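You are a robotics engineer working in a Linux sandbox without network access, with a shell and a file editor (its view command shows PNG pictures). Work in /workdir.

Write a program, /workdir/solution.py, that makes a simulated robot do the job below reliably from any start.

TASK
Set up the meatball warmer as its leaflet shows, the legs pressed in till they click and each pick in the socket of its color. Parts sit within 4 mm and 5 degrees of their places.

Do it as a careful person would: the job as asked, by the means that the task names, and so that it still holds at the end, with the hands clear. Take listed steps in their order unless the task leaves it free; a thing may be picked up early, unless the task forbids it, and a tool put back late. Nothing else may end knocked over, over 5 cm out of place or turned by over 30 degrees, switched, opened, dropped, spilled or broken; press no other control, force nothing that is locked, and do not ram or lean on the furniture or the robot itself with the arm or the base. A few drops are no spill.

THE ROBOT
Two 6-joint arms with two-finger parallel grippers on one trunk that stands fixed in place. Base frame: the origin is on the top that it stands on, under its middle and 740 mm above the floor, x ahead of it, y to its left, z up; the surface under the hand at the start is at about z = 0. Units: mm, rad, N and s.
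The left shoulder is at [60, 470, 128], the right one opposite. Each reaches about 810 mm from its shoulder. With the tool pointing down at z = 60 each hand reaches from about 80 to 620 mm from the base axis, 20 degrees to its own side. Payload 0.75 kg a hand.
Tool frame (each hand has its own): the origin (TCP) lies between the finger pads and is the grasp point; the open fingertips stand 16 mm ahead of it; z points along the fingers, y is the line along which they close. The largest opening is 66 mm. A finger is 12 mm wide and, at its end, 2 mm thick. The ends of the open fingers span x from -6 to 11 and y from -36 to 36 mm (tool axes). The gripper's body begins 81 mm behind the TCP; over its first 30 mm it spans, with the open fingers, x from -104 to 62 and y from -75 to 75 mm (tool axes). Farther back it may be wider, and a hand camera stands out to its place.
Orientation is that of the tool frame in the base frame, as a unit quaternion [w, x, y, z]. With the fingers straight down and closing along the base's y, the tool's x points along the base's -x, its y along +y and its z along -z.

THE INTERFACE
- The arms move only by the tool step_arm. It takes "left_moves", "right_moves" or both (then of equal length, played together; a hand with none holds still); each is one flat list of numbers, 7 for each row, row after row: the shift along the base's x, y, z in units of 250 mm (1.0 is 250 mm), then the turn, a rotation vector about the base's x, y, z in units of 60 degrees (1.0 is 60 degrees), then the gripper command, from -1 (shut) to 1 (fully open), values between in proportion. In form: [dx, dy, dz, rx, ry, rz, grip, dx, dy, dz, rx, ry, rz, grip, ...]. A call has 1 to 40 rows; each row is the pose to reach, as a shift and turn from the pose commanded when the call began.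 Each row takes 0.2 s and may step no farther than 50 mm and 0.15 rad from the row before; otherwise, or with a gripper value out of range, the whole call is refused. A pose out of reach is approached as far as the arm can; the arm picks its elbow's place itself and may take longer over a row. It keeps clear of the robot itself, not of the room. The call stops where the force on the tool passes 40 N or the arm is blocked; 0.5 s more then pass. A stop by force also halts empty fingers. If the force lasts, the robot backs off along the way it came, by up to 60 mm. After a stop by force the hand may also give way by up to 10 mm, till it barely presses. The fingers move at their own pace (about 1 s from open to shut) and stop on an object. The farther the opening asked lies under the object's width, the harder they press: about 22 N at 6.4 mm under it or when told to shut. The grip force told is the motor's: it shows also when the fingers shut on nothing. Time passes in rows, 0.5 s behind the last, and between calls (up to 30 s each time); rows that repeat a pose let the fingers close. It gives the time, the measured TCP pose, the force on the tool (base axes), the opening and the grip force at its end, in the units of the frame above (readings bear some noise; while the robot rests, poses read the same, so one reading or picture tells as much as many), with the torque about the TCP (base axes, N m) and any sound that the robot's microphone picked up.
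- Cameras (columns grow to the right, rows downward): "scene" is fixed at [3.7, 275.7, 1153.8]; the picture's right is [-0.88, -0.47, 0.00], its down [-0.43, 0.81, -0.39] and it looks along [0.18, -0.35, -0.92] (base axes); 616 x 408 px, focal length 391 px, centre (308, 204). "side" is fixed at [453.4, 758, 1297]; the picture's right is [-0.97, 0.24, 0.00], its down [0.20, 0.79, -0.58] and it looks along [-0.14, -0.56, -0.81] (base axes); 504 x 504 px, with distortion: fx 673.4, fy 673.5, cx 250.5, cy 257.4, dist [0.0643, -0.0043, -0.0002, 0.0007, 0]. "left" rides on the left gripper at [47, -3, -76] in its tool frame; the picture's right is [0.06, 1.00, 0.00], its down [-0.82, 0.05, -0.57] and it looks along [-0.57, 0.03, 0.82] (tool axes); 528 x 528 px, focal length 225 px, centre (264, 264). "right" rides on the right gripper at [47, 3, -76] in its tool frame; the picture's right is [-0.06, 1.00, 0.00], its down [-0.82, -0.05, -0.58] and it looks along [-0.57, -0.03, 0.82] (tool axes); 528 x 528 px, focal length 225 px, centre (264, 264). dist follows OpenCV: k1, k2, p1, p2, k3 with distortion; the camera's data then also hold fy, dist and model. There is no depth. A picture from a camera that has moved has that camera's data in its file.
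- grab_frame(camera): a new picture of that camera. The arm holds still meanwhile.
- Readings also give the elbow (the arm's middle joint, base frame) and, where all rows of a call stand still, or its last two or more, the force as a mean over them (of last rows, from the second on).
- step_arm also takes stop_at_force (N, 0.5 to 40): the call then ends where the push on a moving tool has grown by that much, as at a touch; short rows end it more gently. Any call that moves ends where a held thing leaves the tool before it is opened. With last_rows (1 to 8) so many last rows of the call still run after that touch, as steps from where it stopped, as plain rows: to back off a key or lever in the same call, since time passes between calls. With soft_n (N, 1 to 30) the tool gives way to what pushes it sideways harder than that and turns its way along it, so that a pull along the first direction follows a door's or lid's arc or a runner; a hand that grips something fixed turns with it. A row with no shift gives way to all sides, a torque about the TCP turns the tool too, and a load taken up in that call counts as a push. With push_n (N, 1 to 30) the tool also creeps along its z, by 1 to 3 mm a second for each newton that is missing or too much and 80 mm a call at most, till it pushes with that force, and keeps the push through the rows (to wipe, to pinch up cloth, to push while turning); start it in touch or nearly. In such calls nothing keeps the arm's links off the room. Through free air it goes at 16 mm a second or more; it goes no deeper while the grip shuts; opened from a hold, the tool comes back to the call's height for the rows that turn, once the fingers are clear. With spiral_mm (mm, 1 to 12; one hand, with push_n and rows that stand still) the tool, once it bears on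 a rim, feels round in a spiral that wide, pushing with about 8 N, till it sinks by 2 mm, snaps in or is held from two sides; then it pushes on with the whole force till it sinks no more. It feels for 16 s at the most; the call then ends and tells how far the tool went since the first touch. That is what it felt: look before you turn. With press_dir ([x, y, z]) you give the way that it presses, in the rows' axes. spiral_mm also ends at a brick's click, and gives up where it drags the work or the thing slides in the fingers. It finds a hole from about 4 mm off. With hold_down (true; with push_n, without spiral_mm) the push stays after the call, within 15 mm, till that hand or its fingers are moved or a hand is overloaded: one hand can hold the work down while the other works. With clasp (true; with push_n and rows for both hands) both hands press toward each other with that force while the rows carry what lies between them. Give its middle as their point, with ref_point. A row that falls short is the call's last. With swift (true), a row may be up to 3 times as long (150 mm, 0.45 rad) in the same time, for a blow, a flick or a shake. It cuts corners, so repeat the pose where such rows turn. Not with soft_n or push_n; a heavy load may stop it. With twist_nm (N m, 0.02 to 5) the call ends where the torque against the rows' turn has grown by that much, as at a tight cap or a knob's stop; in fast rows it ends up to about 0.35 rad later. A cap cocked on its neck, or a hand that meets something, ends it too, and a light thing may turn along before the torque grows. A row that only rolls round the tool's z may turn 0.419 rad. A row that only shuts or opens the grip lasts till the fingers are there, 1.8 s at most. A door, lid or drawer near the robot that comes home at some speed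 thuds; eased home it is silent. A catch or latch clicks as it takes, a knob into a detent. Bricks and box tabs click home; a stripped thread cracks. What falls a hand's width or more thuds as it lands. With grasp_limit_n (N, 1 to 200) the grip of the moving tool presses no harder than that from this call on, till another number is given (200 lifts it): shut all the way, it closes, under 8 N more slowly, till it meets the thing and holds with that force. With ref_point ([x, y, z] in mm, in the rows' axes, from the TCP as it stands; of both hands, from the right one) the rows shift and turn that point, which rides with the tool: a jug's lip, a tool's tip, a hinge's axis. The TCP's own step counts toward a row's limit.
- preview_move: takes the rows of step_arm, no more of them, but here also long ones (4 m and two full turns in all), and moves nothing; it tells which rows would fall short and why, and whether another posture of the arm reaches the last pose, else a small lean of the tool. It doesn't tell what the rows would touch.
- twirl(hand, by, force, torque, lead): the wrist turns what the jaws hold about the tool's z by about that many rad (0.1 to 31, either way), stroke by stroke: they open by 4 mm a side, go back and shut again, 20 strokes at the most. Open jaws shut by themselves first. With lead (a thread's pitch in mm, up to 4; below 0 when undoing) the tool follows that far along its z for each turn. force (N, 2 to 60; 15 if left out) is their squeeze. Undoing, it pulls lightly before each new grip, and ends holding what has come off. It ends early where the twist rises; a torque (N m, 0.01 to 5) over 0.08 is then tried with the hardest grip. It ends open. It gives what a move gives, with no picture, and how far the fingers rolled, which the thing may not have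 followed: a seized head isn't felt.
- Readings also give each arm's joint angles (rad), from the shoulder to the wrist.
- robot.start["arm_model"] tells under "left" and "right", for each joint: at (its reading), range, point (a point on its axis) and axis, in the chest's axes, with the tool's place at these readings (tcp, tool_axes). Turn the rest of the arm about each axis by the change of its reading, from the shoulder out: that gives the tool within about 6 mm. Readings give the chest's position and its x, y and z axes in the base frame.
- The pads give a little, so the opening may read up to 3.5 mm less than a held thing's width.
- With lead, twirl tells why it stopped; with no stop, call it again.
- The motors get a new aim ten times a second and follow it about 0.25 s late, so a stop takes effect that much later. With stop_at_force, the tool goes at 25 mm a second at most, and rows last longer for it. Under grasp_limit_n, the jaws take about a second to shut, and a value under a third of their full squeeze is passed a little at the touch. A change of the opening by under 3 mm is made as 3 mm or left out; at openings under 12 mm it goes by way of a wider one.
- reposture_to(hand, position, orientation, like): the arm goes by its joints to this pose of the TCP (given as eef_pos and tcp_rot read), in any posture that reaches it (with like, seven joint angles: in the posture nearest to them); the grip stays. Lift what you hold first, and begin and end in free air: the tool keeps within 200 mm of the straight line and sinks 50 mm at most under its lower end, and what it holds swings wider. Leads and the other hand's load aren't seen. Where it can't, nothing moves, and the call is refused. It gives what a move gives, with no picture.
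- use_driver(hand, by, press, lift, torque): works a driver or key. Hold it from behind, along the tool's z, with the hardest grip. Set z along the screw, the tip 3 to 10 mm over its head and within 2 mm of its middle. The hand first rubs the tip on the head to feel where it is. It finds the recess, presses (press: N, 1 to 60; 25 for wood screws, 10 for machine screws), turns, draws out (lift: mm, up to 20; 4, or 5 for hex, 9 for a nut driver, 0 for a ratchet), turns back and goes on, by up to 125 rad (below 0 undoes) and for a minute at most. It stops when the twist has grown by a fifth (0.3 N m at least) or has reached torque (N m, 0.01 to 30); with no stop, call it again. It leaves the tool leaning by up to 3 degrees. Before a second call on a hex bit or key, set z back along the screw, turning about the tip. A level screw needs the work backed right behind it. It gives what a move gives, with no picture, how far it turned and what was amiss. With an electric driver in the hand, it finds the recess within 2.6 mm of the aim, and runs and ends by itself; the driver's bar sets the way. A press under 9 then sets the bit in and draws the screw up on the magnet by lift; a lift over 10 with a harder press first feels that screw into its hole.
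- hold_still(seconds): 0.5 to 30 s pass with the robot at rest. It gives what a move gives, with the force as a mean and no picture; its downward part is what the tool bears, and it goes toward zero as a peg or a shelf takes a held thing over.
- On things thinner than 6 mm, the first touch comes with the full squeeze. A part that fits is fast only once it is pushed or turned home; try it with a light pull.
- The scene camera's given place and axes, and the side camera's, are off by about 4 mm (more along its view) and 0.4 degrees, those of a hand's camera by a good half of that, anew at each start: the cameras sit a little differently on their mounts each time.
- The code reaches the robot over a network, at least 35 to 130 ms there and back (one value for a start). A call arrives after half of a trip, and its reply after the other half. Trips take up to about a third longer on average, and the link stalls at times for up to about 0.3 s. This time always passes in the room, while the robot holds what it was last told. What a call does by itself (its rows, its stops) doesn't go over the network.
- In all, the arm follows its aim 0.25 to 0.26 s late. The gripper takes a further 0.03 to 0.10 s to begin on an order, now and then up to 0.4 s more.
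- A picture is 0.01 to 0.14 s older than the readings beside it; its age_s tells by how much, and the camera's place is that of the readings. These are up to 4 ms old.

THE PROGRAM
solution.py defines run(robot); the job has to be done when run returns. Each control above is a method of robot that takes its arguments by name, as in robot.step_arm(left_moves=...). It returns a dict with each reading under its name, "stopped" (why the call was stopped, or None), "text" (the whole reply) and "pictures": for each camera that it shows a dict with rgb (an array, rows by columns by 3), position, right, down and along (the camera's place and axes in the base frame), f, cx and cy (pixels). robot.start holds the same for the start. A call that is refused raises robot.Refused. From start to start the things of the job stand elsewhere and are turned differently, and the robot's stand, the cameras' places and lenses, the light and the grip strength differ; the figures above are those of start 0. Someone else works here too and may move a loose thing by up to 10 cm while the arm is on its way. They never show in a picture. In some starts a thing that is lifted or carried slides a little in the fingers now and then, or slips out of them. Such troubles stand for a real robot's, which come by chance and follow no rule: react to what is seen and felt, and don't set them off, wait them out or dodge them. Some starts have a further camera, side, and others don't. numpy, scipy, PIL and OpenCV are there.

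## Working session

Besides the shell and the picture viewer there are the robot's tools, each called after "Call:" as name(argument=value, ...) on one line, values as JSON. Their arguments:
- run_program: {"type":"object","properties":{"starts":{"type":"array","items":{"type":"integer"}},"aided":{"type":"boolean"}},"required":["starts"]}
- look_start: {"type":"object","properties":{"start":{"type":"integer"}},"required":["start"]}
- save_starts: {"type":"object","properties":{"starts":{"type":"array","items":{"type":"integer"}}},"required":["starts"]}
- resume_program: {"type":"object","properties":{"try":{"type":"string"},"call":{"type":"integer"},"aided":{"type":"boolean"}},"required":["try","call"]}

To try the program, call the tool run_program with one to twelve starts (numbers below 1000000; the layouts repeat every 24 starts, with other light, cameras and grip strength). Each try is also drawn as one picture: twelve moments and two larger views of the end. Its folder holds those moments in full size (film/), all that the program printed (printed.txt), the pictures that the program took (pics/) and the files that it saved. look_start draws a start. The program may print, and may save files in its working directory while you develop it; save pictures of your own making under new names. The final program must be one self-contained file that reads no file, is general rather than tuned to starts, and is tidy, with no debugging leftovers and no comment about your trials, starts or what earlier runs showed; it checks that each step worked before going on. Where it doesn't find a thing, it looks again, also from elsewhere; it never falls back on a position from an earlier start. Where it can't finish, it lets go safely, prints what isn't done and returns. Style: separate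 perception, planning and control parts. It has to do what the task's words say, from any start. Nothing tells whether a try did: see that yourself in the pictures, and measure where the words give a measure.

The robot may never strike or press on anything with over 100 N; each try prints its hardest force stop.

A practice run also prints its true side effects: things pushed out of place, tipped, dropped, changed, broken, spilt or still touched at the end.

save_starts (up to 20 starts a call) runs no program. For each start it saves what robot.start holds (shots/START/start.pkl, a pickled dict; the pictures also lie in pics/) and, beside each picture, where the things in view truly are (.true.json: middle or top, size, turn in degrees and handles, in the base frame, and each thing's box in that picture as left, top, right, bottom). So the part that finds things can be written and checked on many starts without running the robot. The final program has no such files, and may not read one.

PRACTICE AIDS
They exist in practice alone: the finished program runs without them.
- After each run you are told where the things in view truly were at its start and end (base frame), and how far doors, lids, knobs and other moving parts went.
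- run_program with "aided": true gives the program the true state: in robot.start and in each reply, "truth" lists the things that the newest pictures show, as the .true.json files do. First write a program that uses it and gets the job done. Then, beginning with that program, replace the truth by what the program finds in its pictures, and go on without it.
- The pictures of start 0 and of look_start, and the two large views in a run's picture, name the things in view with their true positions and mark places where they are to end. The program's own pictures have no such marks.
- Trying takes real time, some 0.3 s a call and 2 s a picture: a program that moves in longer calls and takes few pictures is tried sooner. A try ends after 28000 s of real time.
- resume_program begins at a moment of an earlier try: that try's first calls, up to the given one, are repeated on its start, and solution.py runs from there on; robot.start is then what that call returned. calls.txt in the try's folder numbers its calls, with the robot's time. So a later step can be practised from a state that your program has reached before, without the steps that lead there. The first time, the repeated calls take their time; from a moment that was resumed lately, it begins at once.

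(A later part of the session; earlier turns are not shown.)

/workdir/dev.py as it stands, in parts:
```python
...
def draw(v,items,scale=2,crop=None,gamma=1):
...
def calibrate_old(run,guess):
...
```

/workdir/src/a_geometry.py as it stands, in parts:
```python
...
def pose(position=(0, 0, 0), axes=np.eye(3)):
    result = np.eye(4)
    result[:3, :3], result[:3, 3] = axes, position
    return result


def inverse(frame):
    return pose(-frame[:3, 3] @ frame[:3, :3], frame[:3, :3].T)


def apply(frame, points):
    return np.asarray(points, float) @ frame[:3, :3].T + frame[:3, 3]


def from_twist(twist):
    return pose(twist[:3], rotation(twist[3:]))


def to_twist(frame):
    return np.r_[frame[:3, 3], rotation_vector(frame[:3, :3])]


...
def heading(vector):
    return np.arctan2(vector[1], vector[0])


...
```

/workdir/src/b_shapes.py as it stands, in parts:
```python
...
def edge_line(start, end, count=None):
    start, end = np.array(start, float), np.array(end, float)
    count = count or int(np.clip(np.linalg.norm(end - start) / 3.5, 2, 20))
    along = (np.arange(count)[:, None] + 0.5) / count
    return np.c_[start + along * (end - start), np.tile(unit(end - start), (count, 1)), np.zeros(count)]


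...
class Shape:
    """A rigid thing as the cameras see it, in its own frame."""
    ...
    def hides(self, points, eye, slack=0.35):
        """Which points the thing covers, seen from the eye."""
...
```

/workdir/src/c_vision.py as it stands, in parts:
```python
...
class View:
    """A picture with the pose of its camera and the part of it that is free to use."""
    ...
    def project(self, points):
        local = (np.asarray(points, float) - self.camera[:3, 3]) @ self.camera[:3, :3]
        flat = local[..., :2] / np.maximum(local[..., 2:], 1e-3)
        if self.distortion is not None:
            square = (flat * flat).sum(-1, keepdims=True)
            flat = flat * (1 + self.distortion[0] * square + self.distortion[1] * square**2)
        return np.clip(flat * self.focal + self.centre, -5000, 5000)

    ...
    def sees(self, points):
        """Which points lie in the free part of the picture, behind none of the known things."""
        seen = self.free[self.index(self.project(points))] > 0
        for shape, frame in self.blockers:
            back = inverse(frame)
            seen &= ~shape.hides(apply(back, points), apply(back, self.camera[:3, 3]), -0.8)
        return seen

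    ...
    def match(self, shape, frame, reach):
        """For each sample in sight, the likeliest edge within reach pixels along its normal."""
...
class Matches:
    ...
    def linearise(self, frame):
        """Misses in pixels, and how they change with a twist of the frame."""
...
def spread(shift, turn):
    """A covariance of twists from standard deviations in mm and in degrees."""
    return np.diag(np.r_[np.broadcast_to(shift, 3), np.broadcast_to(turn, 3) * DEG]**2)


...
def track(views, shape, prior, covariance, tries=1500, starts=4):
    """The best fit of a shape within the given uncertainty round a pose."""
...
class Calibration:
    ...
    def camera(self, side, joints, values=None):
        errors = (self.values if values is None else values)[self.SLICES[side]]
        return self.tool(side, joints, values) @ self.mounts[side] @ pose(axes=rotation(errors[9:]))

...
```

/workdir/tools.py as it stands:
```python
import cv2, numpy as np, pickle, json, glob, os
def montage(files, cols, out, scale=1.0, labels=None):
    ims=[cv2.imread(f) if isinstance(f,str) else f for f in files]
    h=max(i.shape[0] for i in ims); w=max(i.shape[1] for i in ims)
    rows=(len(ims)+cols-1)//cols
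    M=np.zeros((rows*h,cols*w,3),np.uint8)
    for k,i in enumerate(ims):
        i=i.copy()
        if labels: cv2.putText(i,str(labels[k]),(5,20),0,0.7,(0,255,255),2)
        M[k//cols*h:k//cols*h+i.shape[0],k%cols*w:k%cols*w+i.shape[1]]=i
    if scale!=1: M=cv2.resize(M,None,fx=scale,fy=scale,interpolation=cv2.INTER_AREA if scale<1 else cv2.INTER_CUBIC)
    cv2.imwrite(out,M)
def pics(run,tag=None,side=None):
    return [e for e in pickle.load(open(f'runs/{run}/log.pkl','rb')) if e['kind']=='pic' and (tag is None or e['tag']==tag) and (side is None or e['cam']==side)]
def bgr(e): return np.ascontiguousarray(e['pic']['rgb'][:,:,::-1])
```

View /workdir/start0/pics/000_side.png

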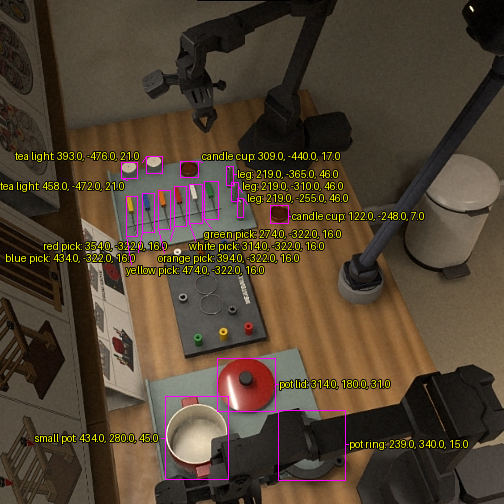

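```bash
cd /workdir; python3 -c "
from dev import *
P=pics('005_start0','part')
montage([bgr(e) for e in P[:9]],3,'tmp/m.png',1.0,list(range(9)))
montage([bgr(e) for e in P[9:]],4,'tmp/m2.png',0.9,list(range(9,19)))
"
```

```text
(no output)
```

View /workdir/tmp/m.png

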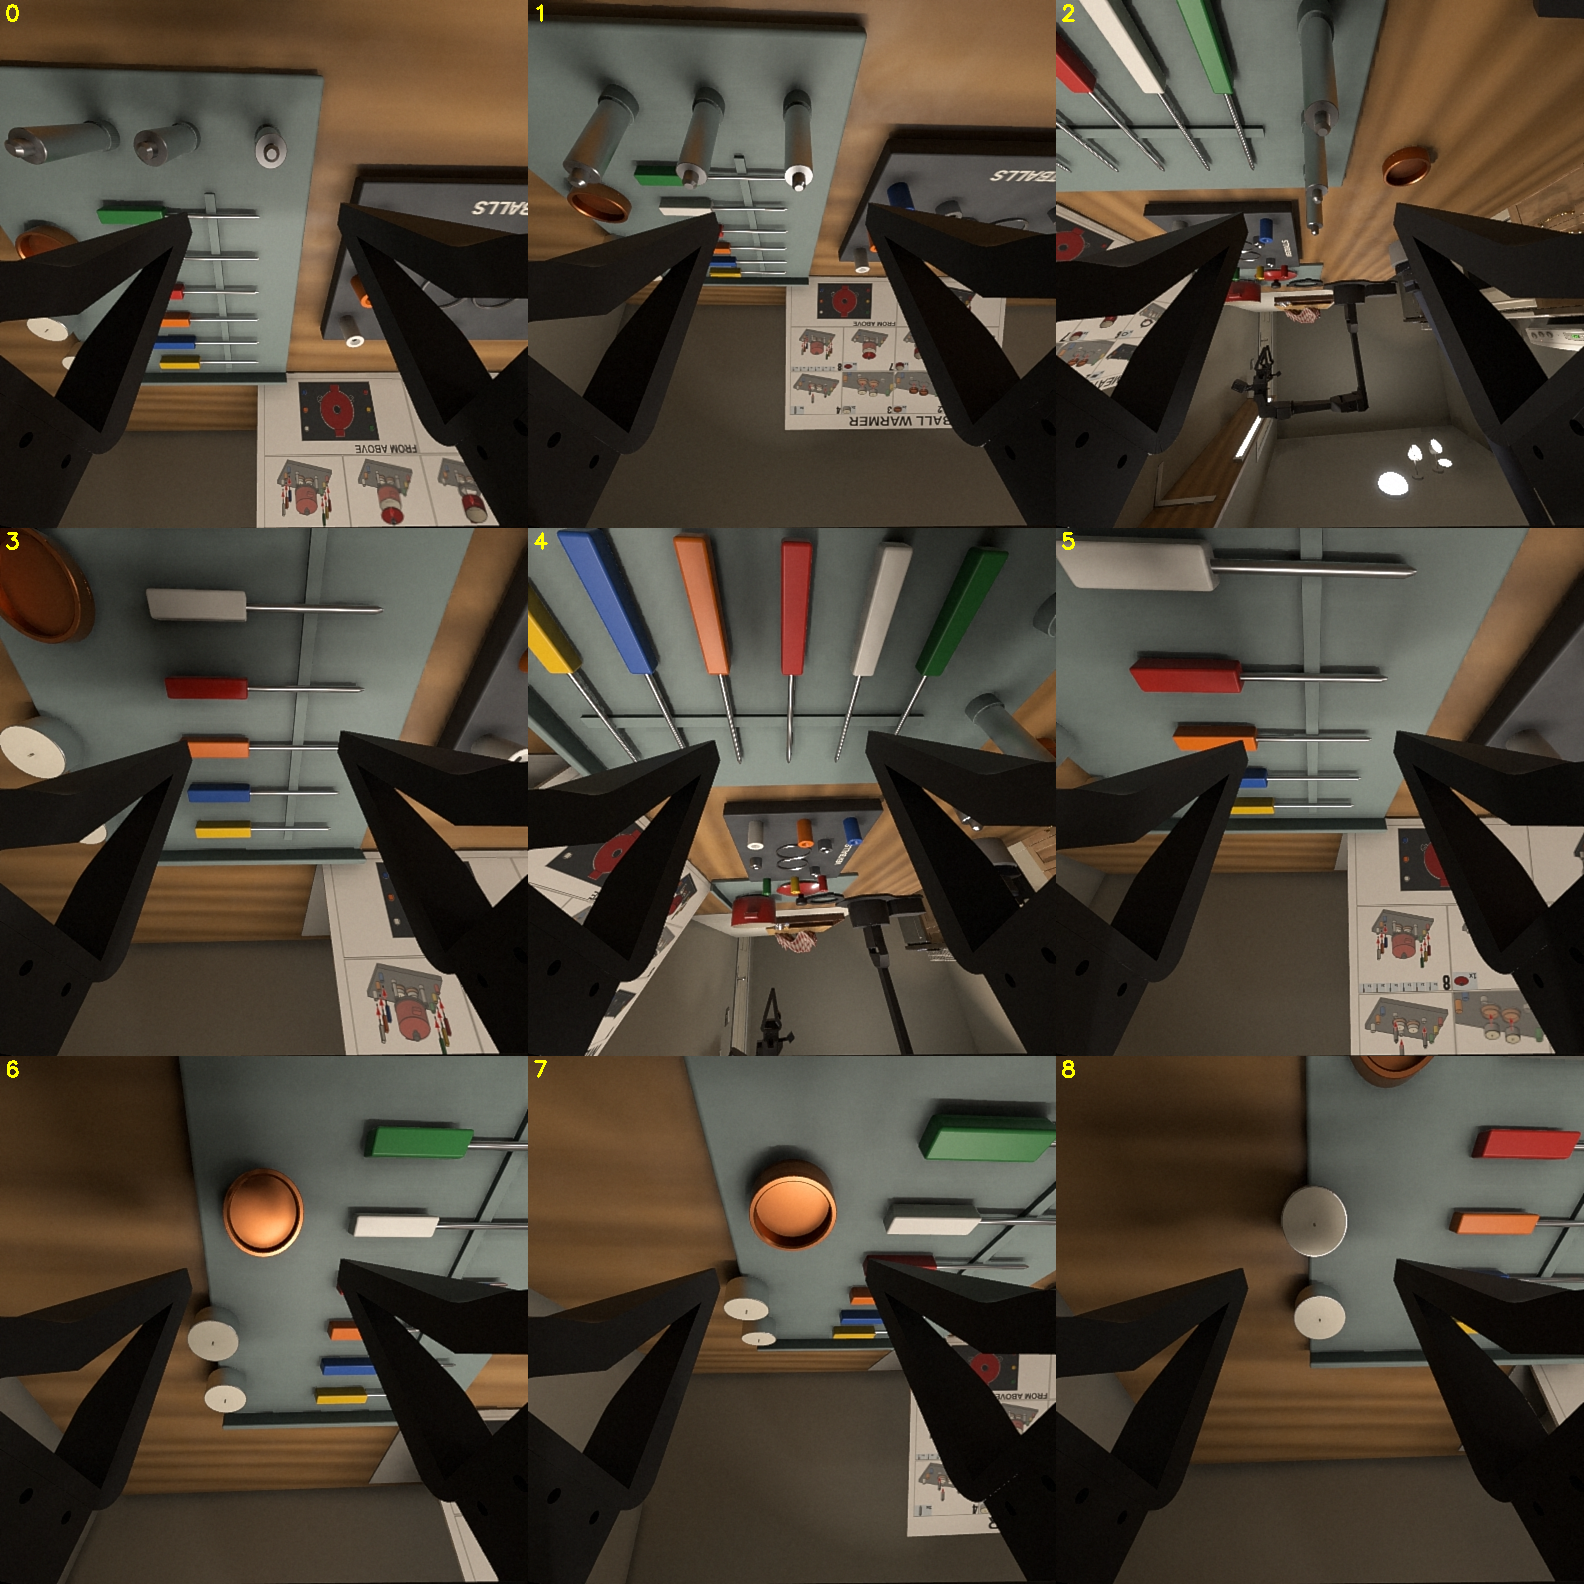

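View /workdir/tmp/m2.png

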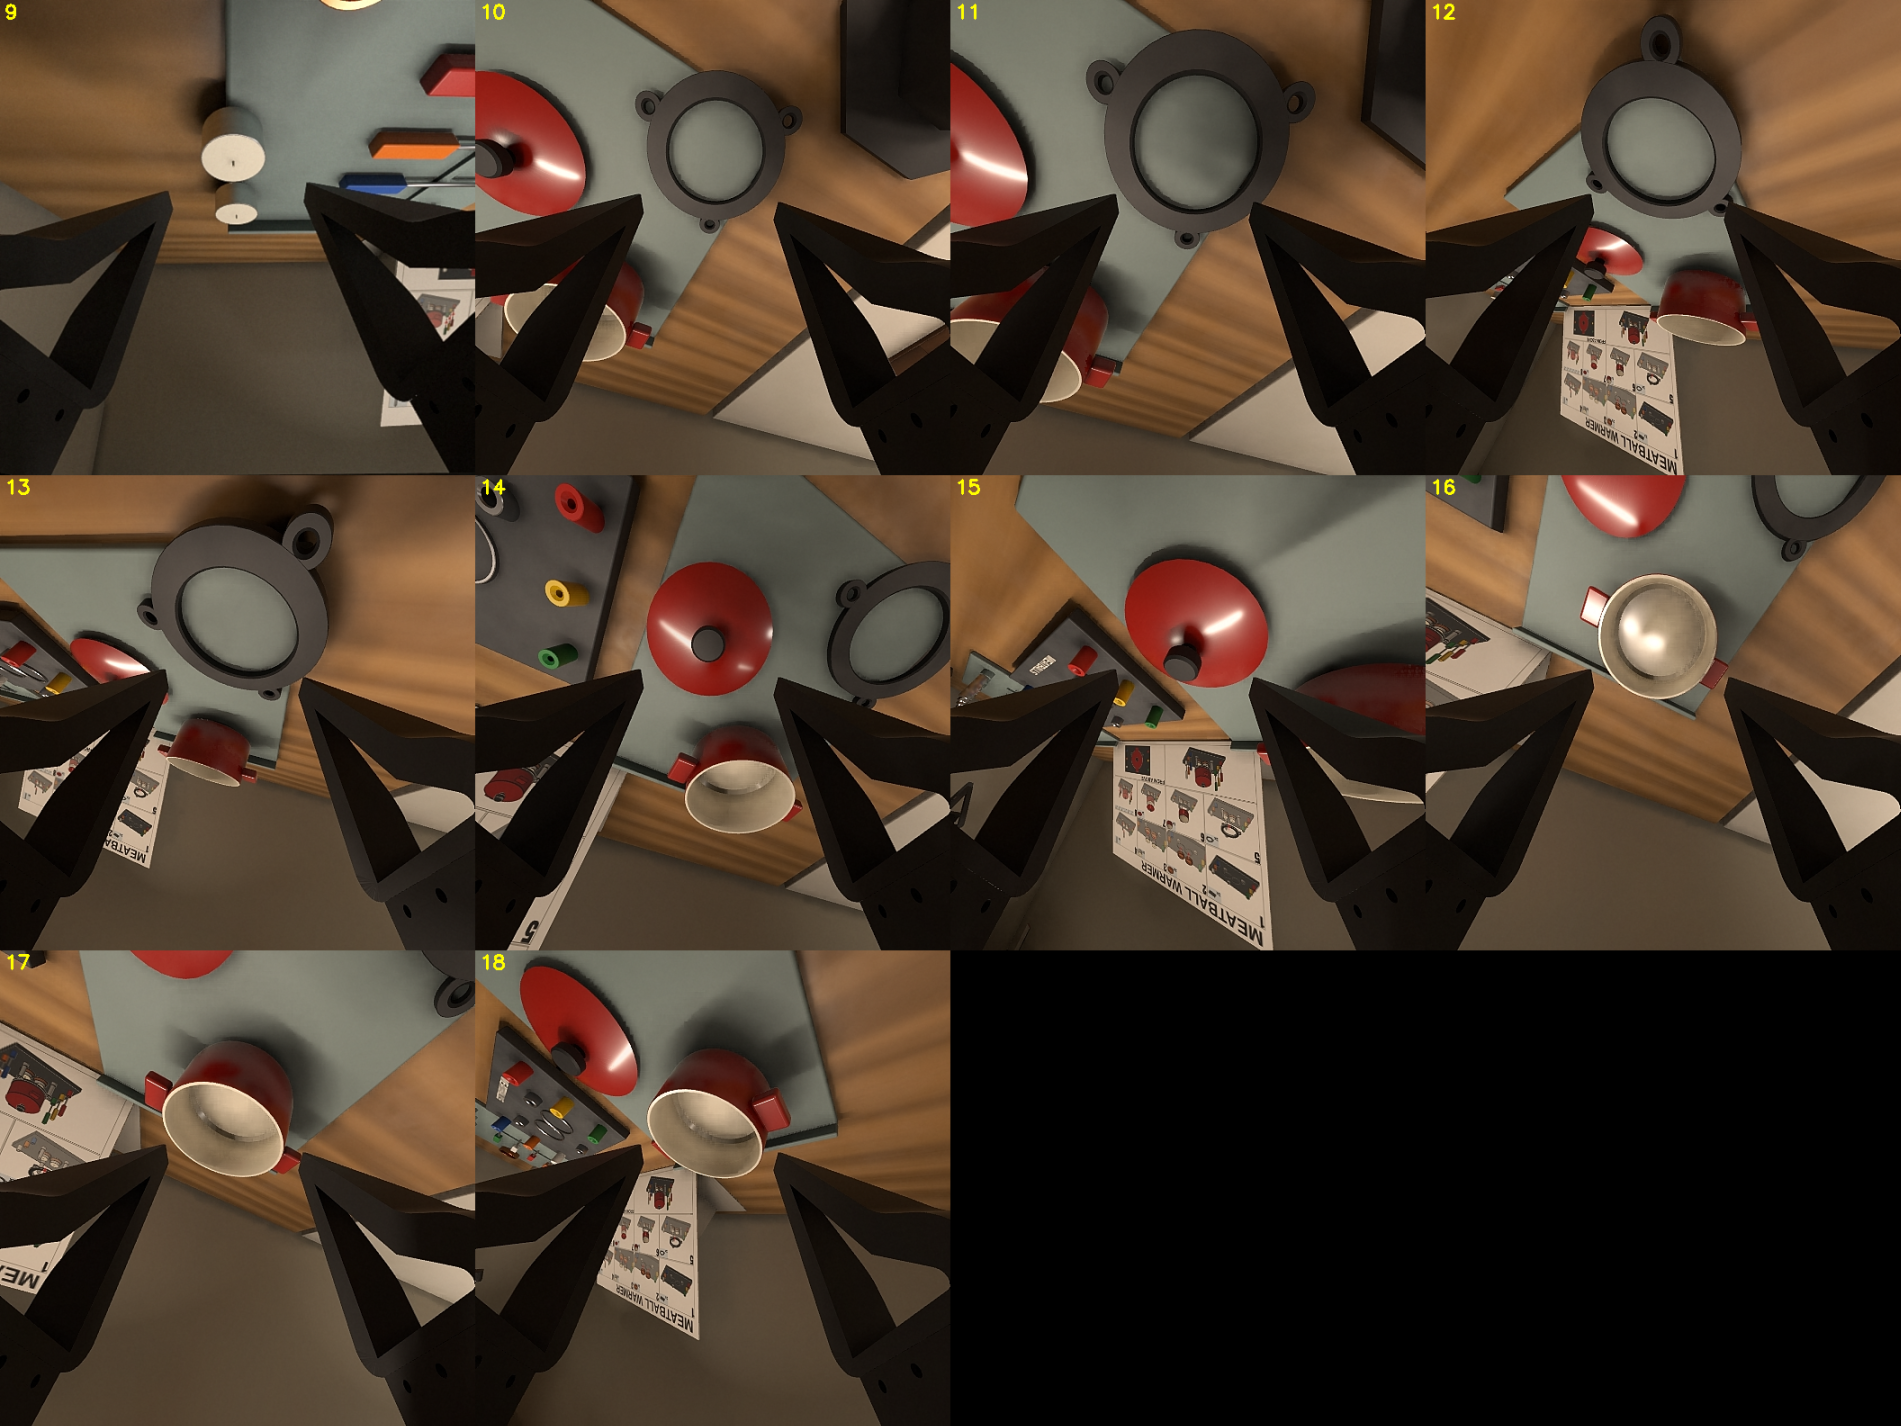

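```bash
cd /workdir; cat > t2.py <<'E'
from dev import *
def crop(e,x,y,h,s=4,g=0.7):
    im=bgr(e); x=int(np.clip(x,h,528-h)); y=int(np.clip(y,h,528-h))
    return cv2.resize((255*(im[y-h:y+h,x-h:x+h]/255.)**g).astype(np.uint8),(600,600),interpolation=cv2.INTER_CUBIC)
P=pics('005_start0','part')
montage([crop(P[1],220,140,65),crop(P[1],75,140,65),crop(P[2],262,90,90),crop(P[7],265,150,60),crop(P[9],260,160,55),crop(P[5],140,100,100)],3,'tmp/m.png')
montage([crop(P[11],275,150,135),crop(P[13],325,85,70),crop(P[15],270,170,90),crop(P[17],250,175,100),crop(P[18],270,175,100),crop(P[16],255,175,90)],3,'tmp/m2.png')
E
python3 t2.py
```

```text
(no output)
```

View /workdir/tmp/m.png

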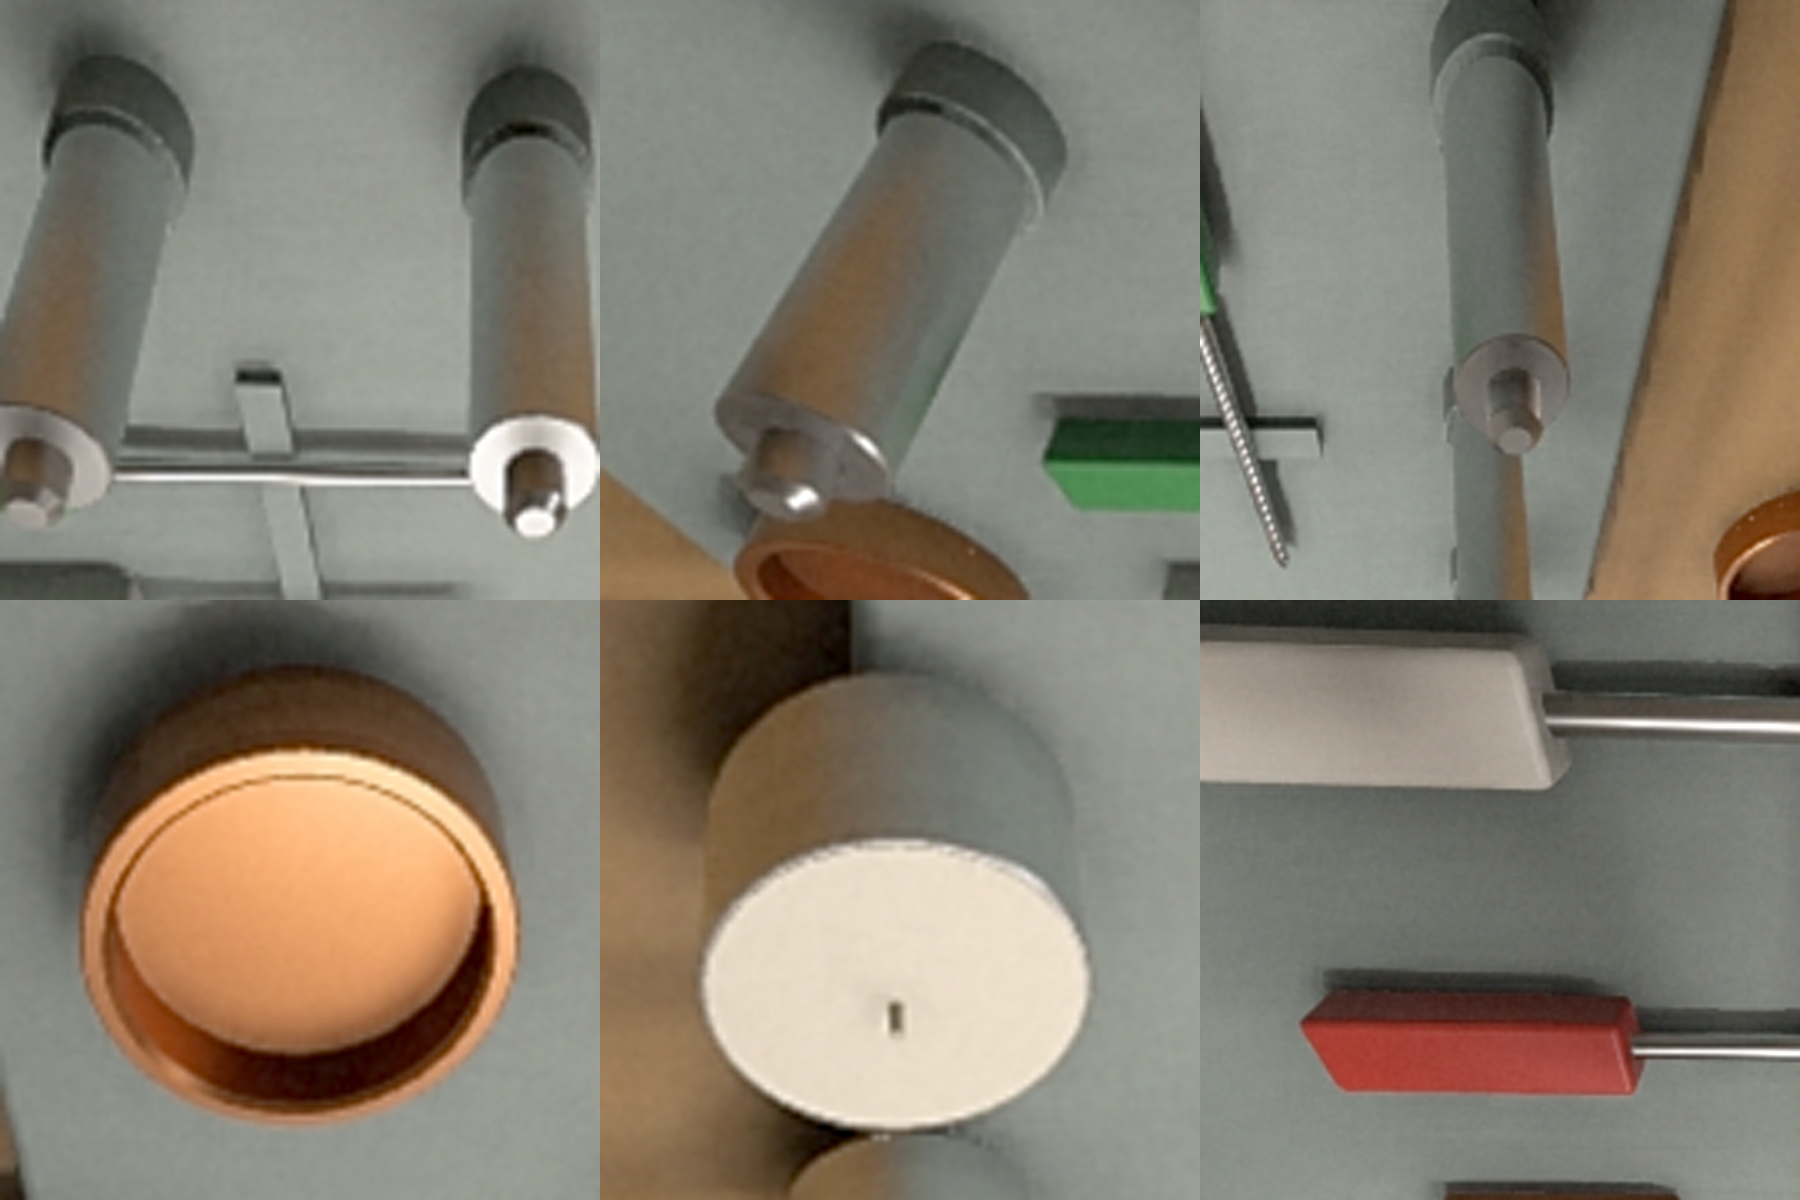

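View /workdir/tmp/m2.png

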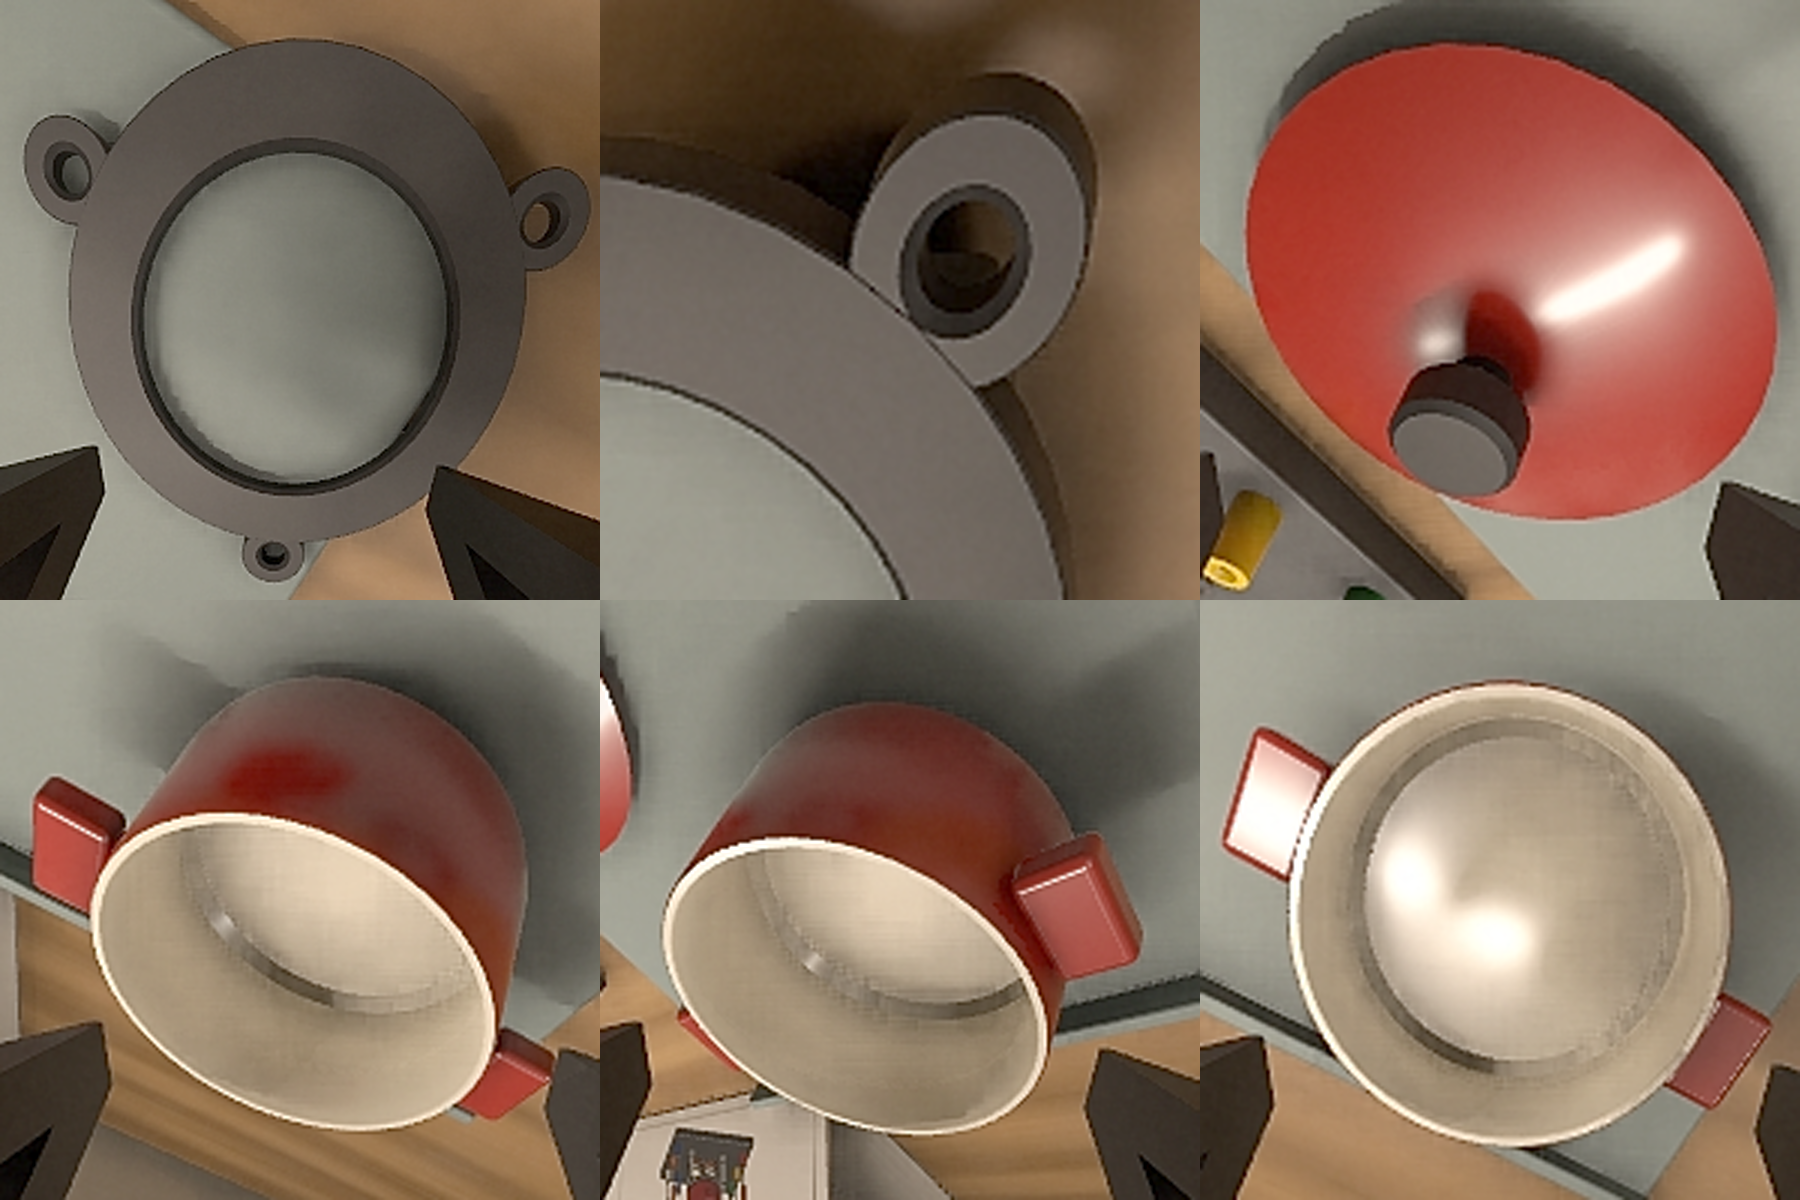

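```bash
cd /workdir; cat > t3.py <<'E'
from dev import *
D={}
for run in ('005_start0','005_start24','005_start48'):
    cal,view,P=calibrate_old(run,pose([338,-45,0]))
    V=[view(e) for e in P if e['tag']=='part']
    D[run]=[(dict(e['pic']),v.camera,v.free,e['truth']) for e,v in zip([e for e in P if e['tag']=='part'],V)]
    print(run,cal.values[:3])
pickle.dump(D,open('tmp/parts.pkl','wb'))
E
python3 t3.py; cat > dims.py <<'E'
from dev import *
D=pickle.load(open('tmp/parts.pkl','rb'))
def views(run,idx):
    out=[]
    for i in idx:
        p,c,f,t=D[run][i]; v=View(p,c); v.free=f; out.append(v)
    return out
def circ(r,z,x=0,y=0,n=48,c=0):
    a=(np.arange(n)+.5)*2*np.pi/n; o=np.zeros(n)
    return np.c_[x+r*np.cos(a),y+r*np.sin(a),o+z,-np.sin(a),np.cos(a),o,o+c]
def line(a,b,n=10): return edge_line(a,b,n)
def flank(r,z0,z1,eye,x=0,y=0,n=10):
    o=eye[:2]-[x,y]; d=np.linalg.norm(o)
    if d<1.3*r: return []
    return [line([x+r*np.cos(a),y+r*np.sin(a),z0],[x+r*np.cos(a),y+r*np.sin(a),z1],n) for a in heading(o)+np.arccos(r/d)*np.array([-1,1])]
class Raw:
    def __init__(s,S): s.S=S
    def edges(s,eye): return s.S
def fitdims(make,p0,groups,cov,sig=2.0,reaches=(5,4,3,2,2,1.5,1.5)):
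    """make(p,eye)->(list of sample arrays, occluder Shape). groups: [(views,frame)]"""
    names=list(p0); p=np.array([p0[k] for k in names],float); pp=p.copy()
    items=[]
    for g,(V,fr) in enumerate(groups):
        f=fr
        class S0:
            def edges(s,eye):
                L,oc=make(dict(zip(names,p)),eye); S=np.vstack(L); return S[~oc.hides(S[:,:3],eye)]
        f=track(V,S0(),fr,cov).frame
        items+=[[v,f.copy(),g] for v in V]
    n=len(p); m=len(items)
    for reach in reaches:
        H=np.zeros((n+6*m,)*2); b=np.zeros(n+6*m); sc=[]
        for k,(v,f,g) in enumerate(items):
            eye=apply(inverse(f),v.camera[:3,3]); L,oc=make(dict(zip(names,p)),eye); S=np.vstack(L)
            ok=~oc.hides(S[:,:3],eye)&v.sees(apply(f,S[:,:3]))
            if not ok.any(): continue
            M=v.match(Raw(S[ok]),f,reach); miss,J=M.linearise(f); Jp=[]
            base=v.project(apply(f,S[ok,:3]))
            for i in range(n):
                q=p.copy(); q[i]+=.02; S2=np.vstack(make(dict(zip(names,q)),eye)[0])
                Jp.append(((v.project(apply(f,S2[ok,:3]))-base)*M.normals).sum(1)/.02 if len(S2)==len(S) else 0*miss)
            A=np.zeros((len(miss),n+6*m)); A[:,:n]=np.array(Jp).T; A[:,n+6*k:n+6*k+6]=J
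            w=M.weights/(1+(4*miss/reach)**2)*4/reach; H+=A.T@(w[:,None]*A); b+=A.T@(w*miss); sc.append((M.weights*np.exp(-miss**2)).mean())
        H[:n,:n]+=np.eye(n)/sig**2; b[:n]+=(p-pp)/sig**2
        K=np.linalg.inv(spread(.3,.1)); K0=np.linalg.inv(cov)
        for k,(v,f,g) in enumerate(items):
            s=slice(n+6*k,n+6*k+6); first=[j for j,it in enumerate(items) if it[2]==g][0]; t=slice(n+6*first,n+6*first+6)
            if first==k: H[s,s]+=K0; b[s]+=K0@to_twist(inverse(groups[g][1])@f)
            else:
                d=to_twist(inverse(items[first][1])@f); H[s,s]+=K; H[t,t]+=K; H[s,t]-=K; H[t,s]-=K; b[s]+=K@d; b[t]-=K@d
        x=-np.linalg.solve(H,b); p+=x[:n]
        for k,it in enumerate(items): it[1]=it[1]@from_twist(x[n+6*k:n+6*k+6])
    sd=np.sqrt(np.diag(np.linalg.inv(H))[:n])
    print({k:(round(a,2),round(s,2)) for k,a,s in zip(names,p,sd)},np.round(sc,2))
    seen=set()
    for v,f,g in items:
        if g not in seen: seen.add(g); print('  pose',f[:3,3],to_twist(f)[3:]/DEG)
    class S1:
        def edges(s,eye):
            L,oc=make(dict(zip(names,p)),eye); S=np.vstack(L); return S[~oc.hides(S[:,:3],eye)]
    return S1(),items
def show(sh,items,scale,crop,out='tmp/m.png',cols=3):
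    montage([draw(v,[(sh,f)],scale,crop,.7) for v,f,g in items],cols,out)
RUNS=list(D)
E
cat > t4.py <<'E'
from dims import *
def cup(p,eye): return [circ(p['R'],p['h']),circ(p['r'],p['hr']),circ(p['r2'],p['floor']),circ(p['R'],0.3)],Shape(tubes=[(0,0,p['r2'],p['R'],0,p['hr']),(0,0,0,p['R'],0,p['floor'])])
sh,it=fitdims(cup,dict(R=23,h=14,r=21,hr=14,r2=20,floor=2),[(views(r,[6,7]),pose([309,-440,10])) for r in RUNS],spread([3,3,.3],.1))
I=it[:2]; ims=[draw(v,[(sh,f)],5,600,.7) for v,f,g in I]
def tea(p,eye): return [circ(p['R'],p['h']),circ(p['R'],0)]+flank(p['R'],1,14,eye),Shape(tubes=[(0,0,0,p['R'],0,p['h'])])
sh,it=fitdims(tea,dict(R=19,h=16),[(views(r,[8,9]),pose([393,-476,10])) for r in RUNS],spread([3,3,.3],.1))
ims+=[draw(v,[(sh,f)],5,600,.7) for v,f,g in it[1:2]]
def leg(p,eye): return [circ(p['R'],p['h'],n=24),circ(p['rt'],p['top'],n=10),circ(p['Rh'],p['hh'],n=24),circ(p['Rh'],0,n=24)]+flank(p['R'],12,60,eye)+flank(p['r'],p['h']+.5,p['h']+5,eye,n=3),Shape(tubes=[(0,0,0,p['R'],0,p['h']),(0,0,0,p['r'],0,p['top']-2),(0,0,0,p['Rh'],0,p['hh'])])
sh,it=fitdims(leg,dict(R=7.5,h=63,r=3,rt=1.8,top=71,Rh=10,hh=10),[(views(r,[0,1,2] if y<-300 else [0,1]),pose([219,y,10])) for r in RUNS for y in (-255,-310,-365)],spread([3,3,.3],.3))
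ims+=[draw(v,[(sh,f)],4,600,.7) for v,f,g in (it[1],it[3],it[7])]
montage(ims,3,'tmp/m.png')
E
python3 t4.py
```

```text
005_start0 [332.69 -51.    -0.  ]
005_start24 [332.72 -50.13   0.  ]
005_start48 [332.71 -51.85  -0.  ]
{'R': (np.float64(22.71), np.float64(0.04)), 'h': (np.float64(13.59), np.float64(0.14)), 'r': (np.float64(20.61), np.float64(0.04)), 'hr': (np.float64(13.31), np.float64(0.14)), 'r2': (np.float64(19.89), np.float64(0.05)), 'floor': (np.float64(4.34), np.float64(0.18))} [0.85 0.81 0.82 0.81 0.72 0.75]
  pose [ 305.83 -440.77    9.99] [ 0.03 -0.    0.  ]
  pose [ 306.98 -439.96   10.11] [ 0.04 -0.02  0.  ]
  pose [ 305.89 -441.92    9.96] [ 0.03 -0.07  0.  ]
{'R': (np.float64(18.9), np.float64(0.04)), 'h': (np.float64(20.55), np.float64(0.13))} [0.77 0.69 0.81 0.68 0.71 0.62]
  pose [ 389.79 -477.33    9.89] [-0.03  0.02  0.  ]
  pose [ 391.25 -476.09   10.  ] [-0.02 -0.01 -0.  ]
  pose [ 389.74 -478.14   10.2 ] [-0.02  0.    0.  ]
{'R': (np.float64(7.36), np.float64(0.01)), 'h': (np.float64(62.43), np.float64(0.09)), 'r': (np.float64(3.32), np.float64(0.03)), 'rt': (np.float64(2.03), np.float64(0.03)), 'top': (np.float64(70.61), np.float64(0.09)), 'Rh': (np.float64(8.99), np.float64(0.03)), 'hh': (np.float64(10.58), np.float64(0.1))} [0.7  0.84 0.66 0.81 0.55 0.71 0.73 0.65 0.69 0.83 0.63 0.8  0.59 0.71 0.7  0.63 0.62 0.78 0.54 0.73 0.55 0.64 0.65 0.7 ]
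  pose [ 216.6  -255.51   10.  ] [-0.05  0.02 -0.  ]
  pose [ 216.35 -310.58   10.08] [0.06 0.14 0.  ]
  pose [ 216.32 -365.55   10.17] [0.01 0.02 0.  ]
  pose [ 217.53 -255.21    9.92] [-0.07  0.1  -0.  ]
  pose [ 217.52 -310.13   10.13] [0.1  0.18 0.  ]
  pose [ 217.55 -365.11   10.15] [-0.04  0.07  0.  ]
  pose [ 216.85 -256.52    9.93] [ 0.03 -0.02 -0.  ]
  pose [ 216.48 -311.53    9.93] [ 0.06  0.12 -0.  ]
  pose [ 216.54 -366.47    9.94] [-0.07 -0.03 -0.  ]
```

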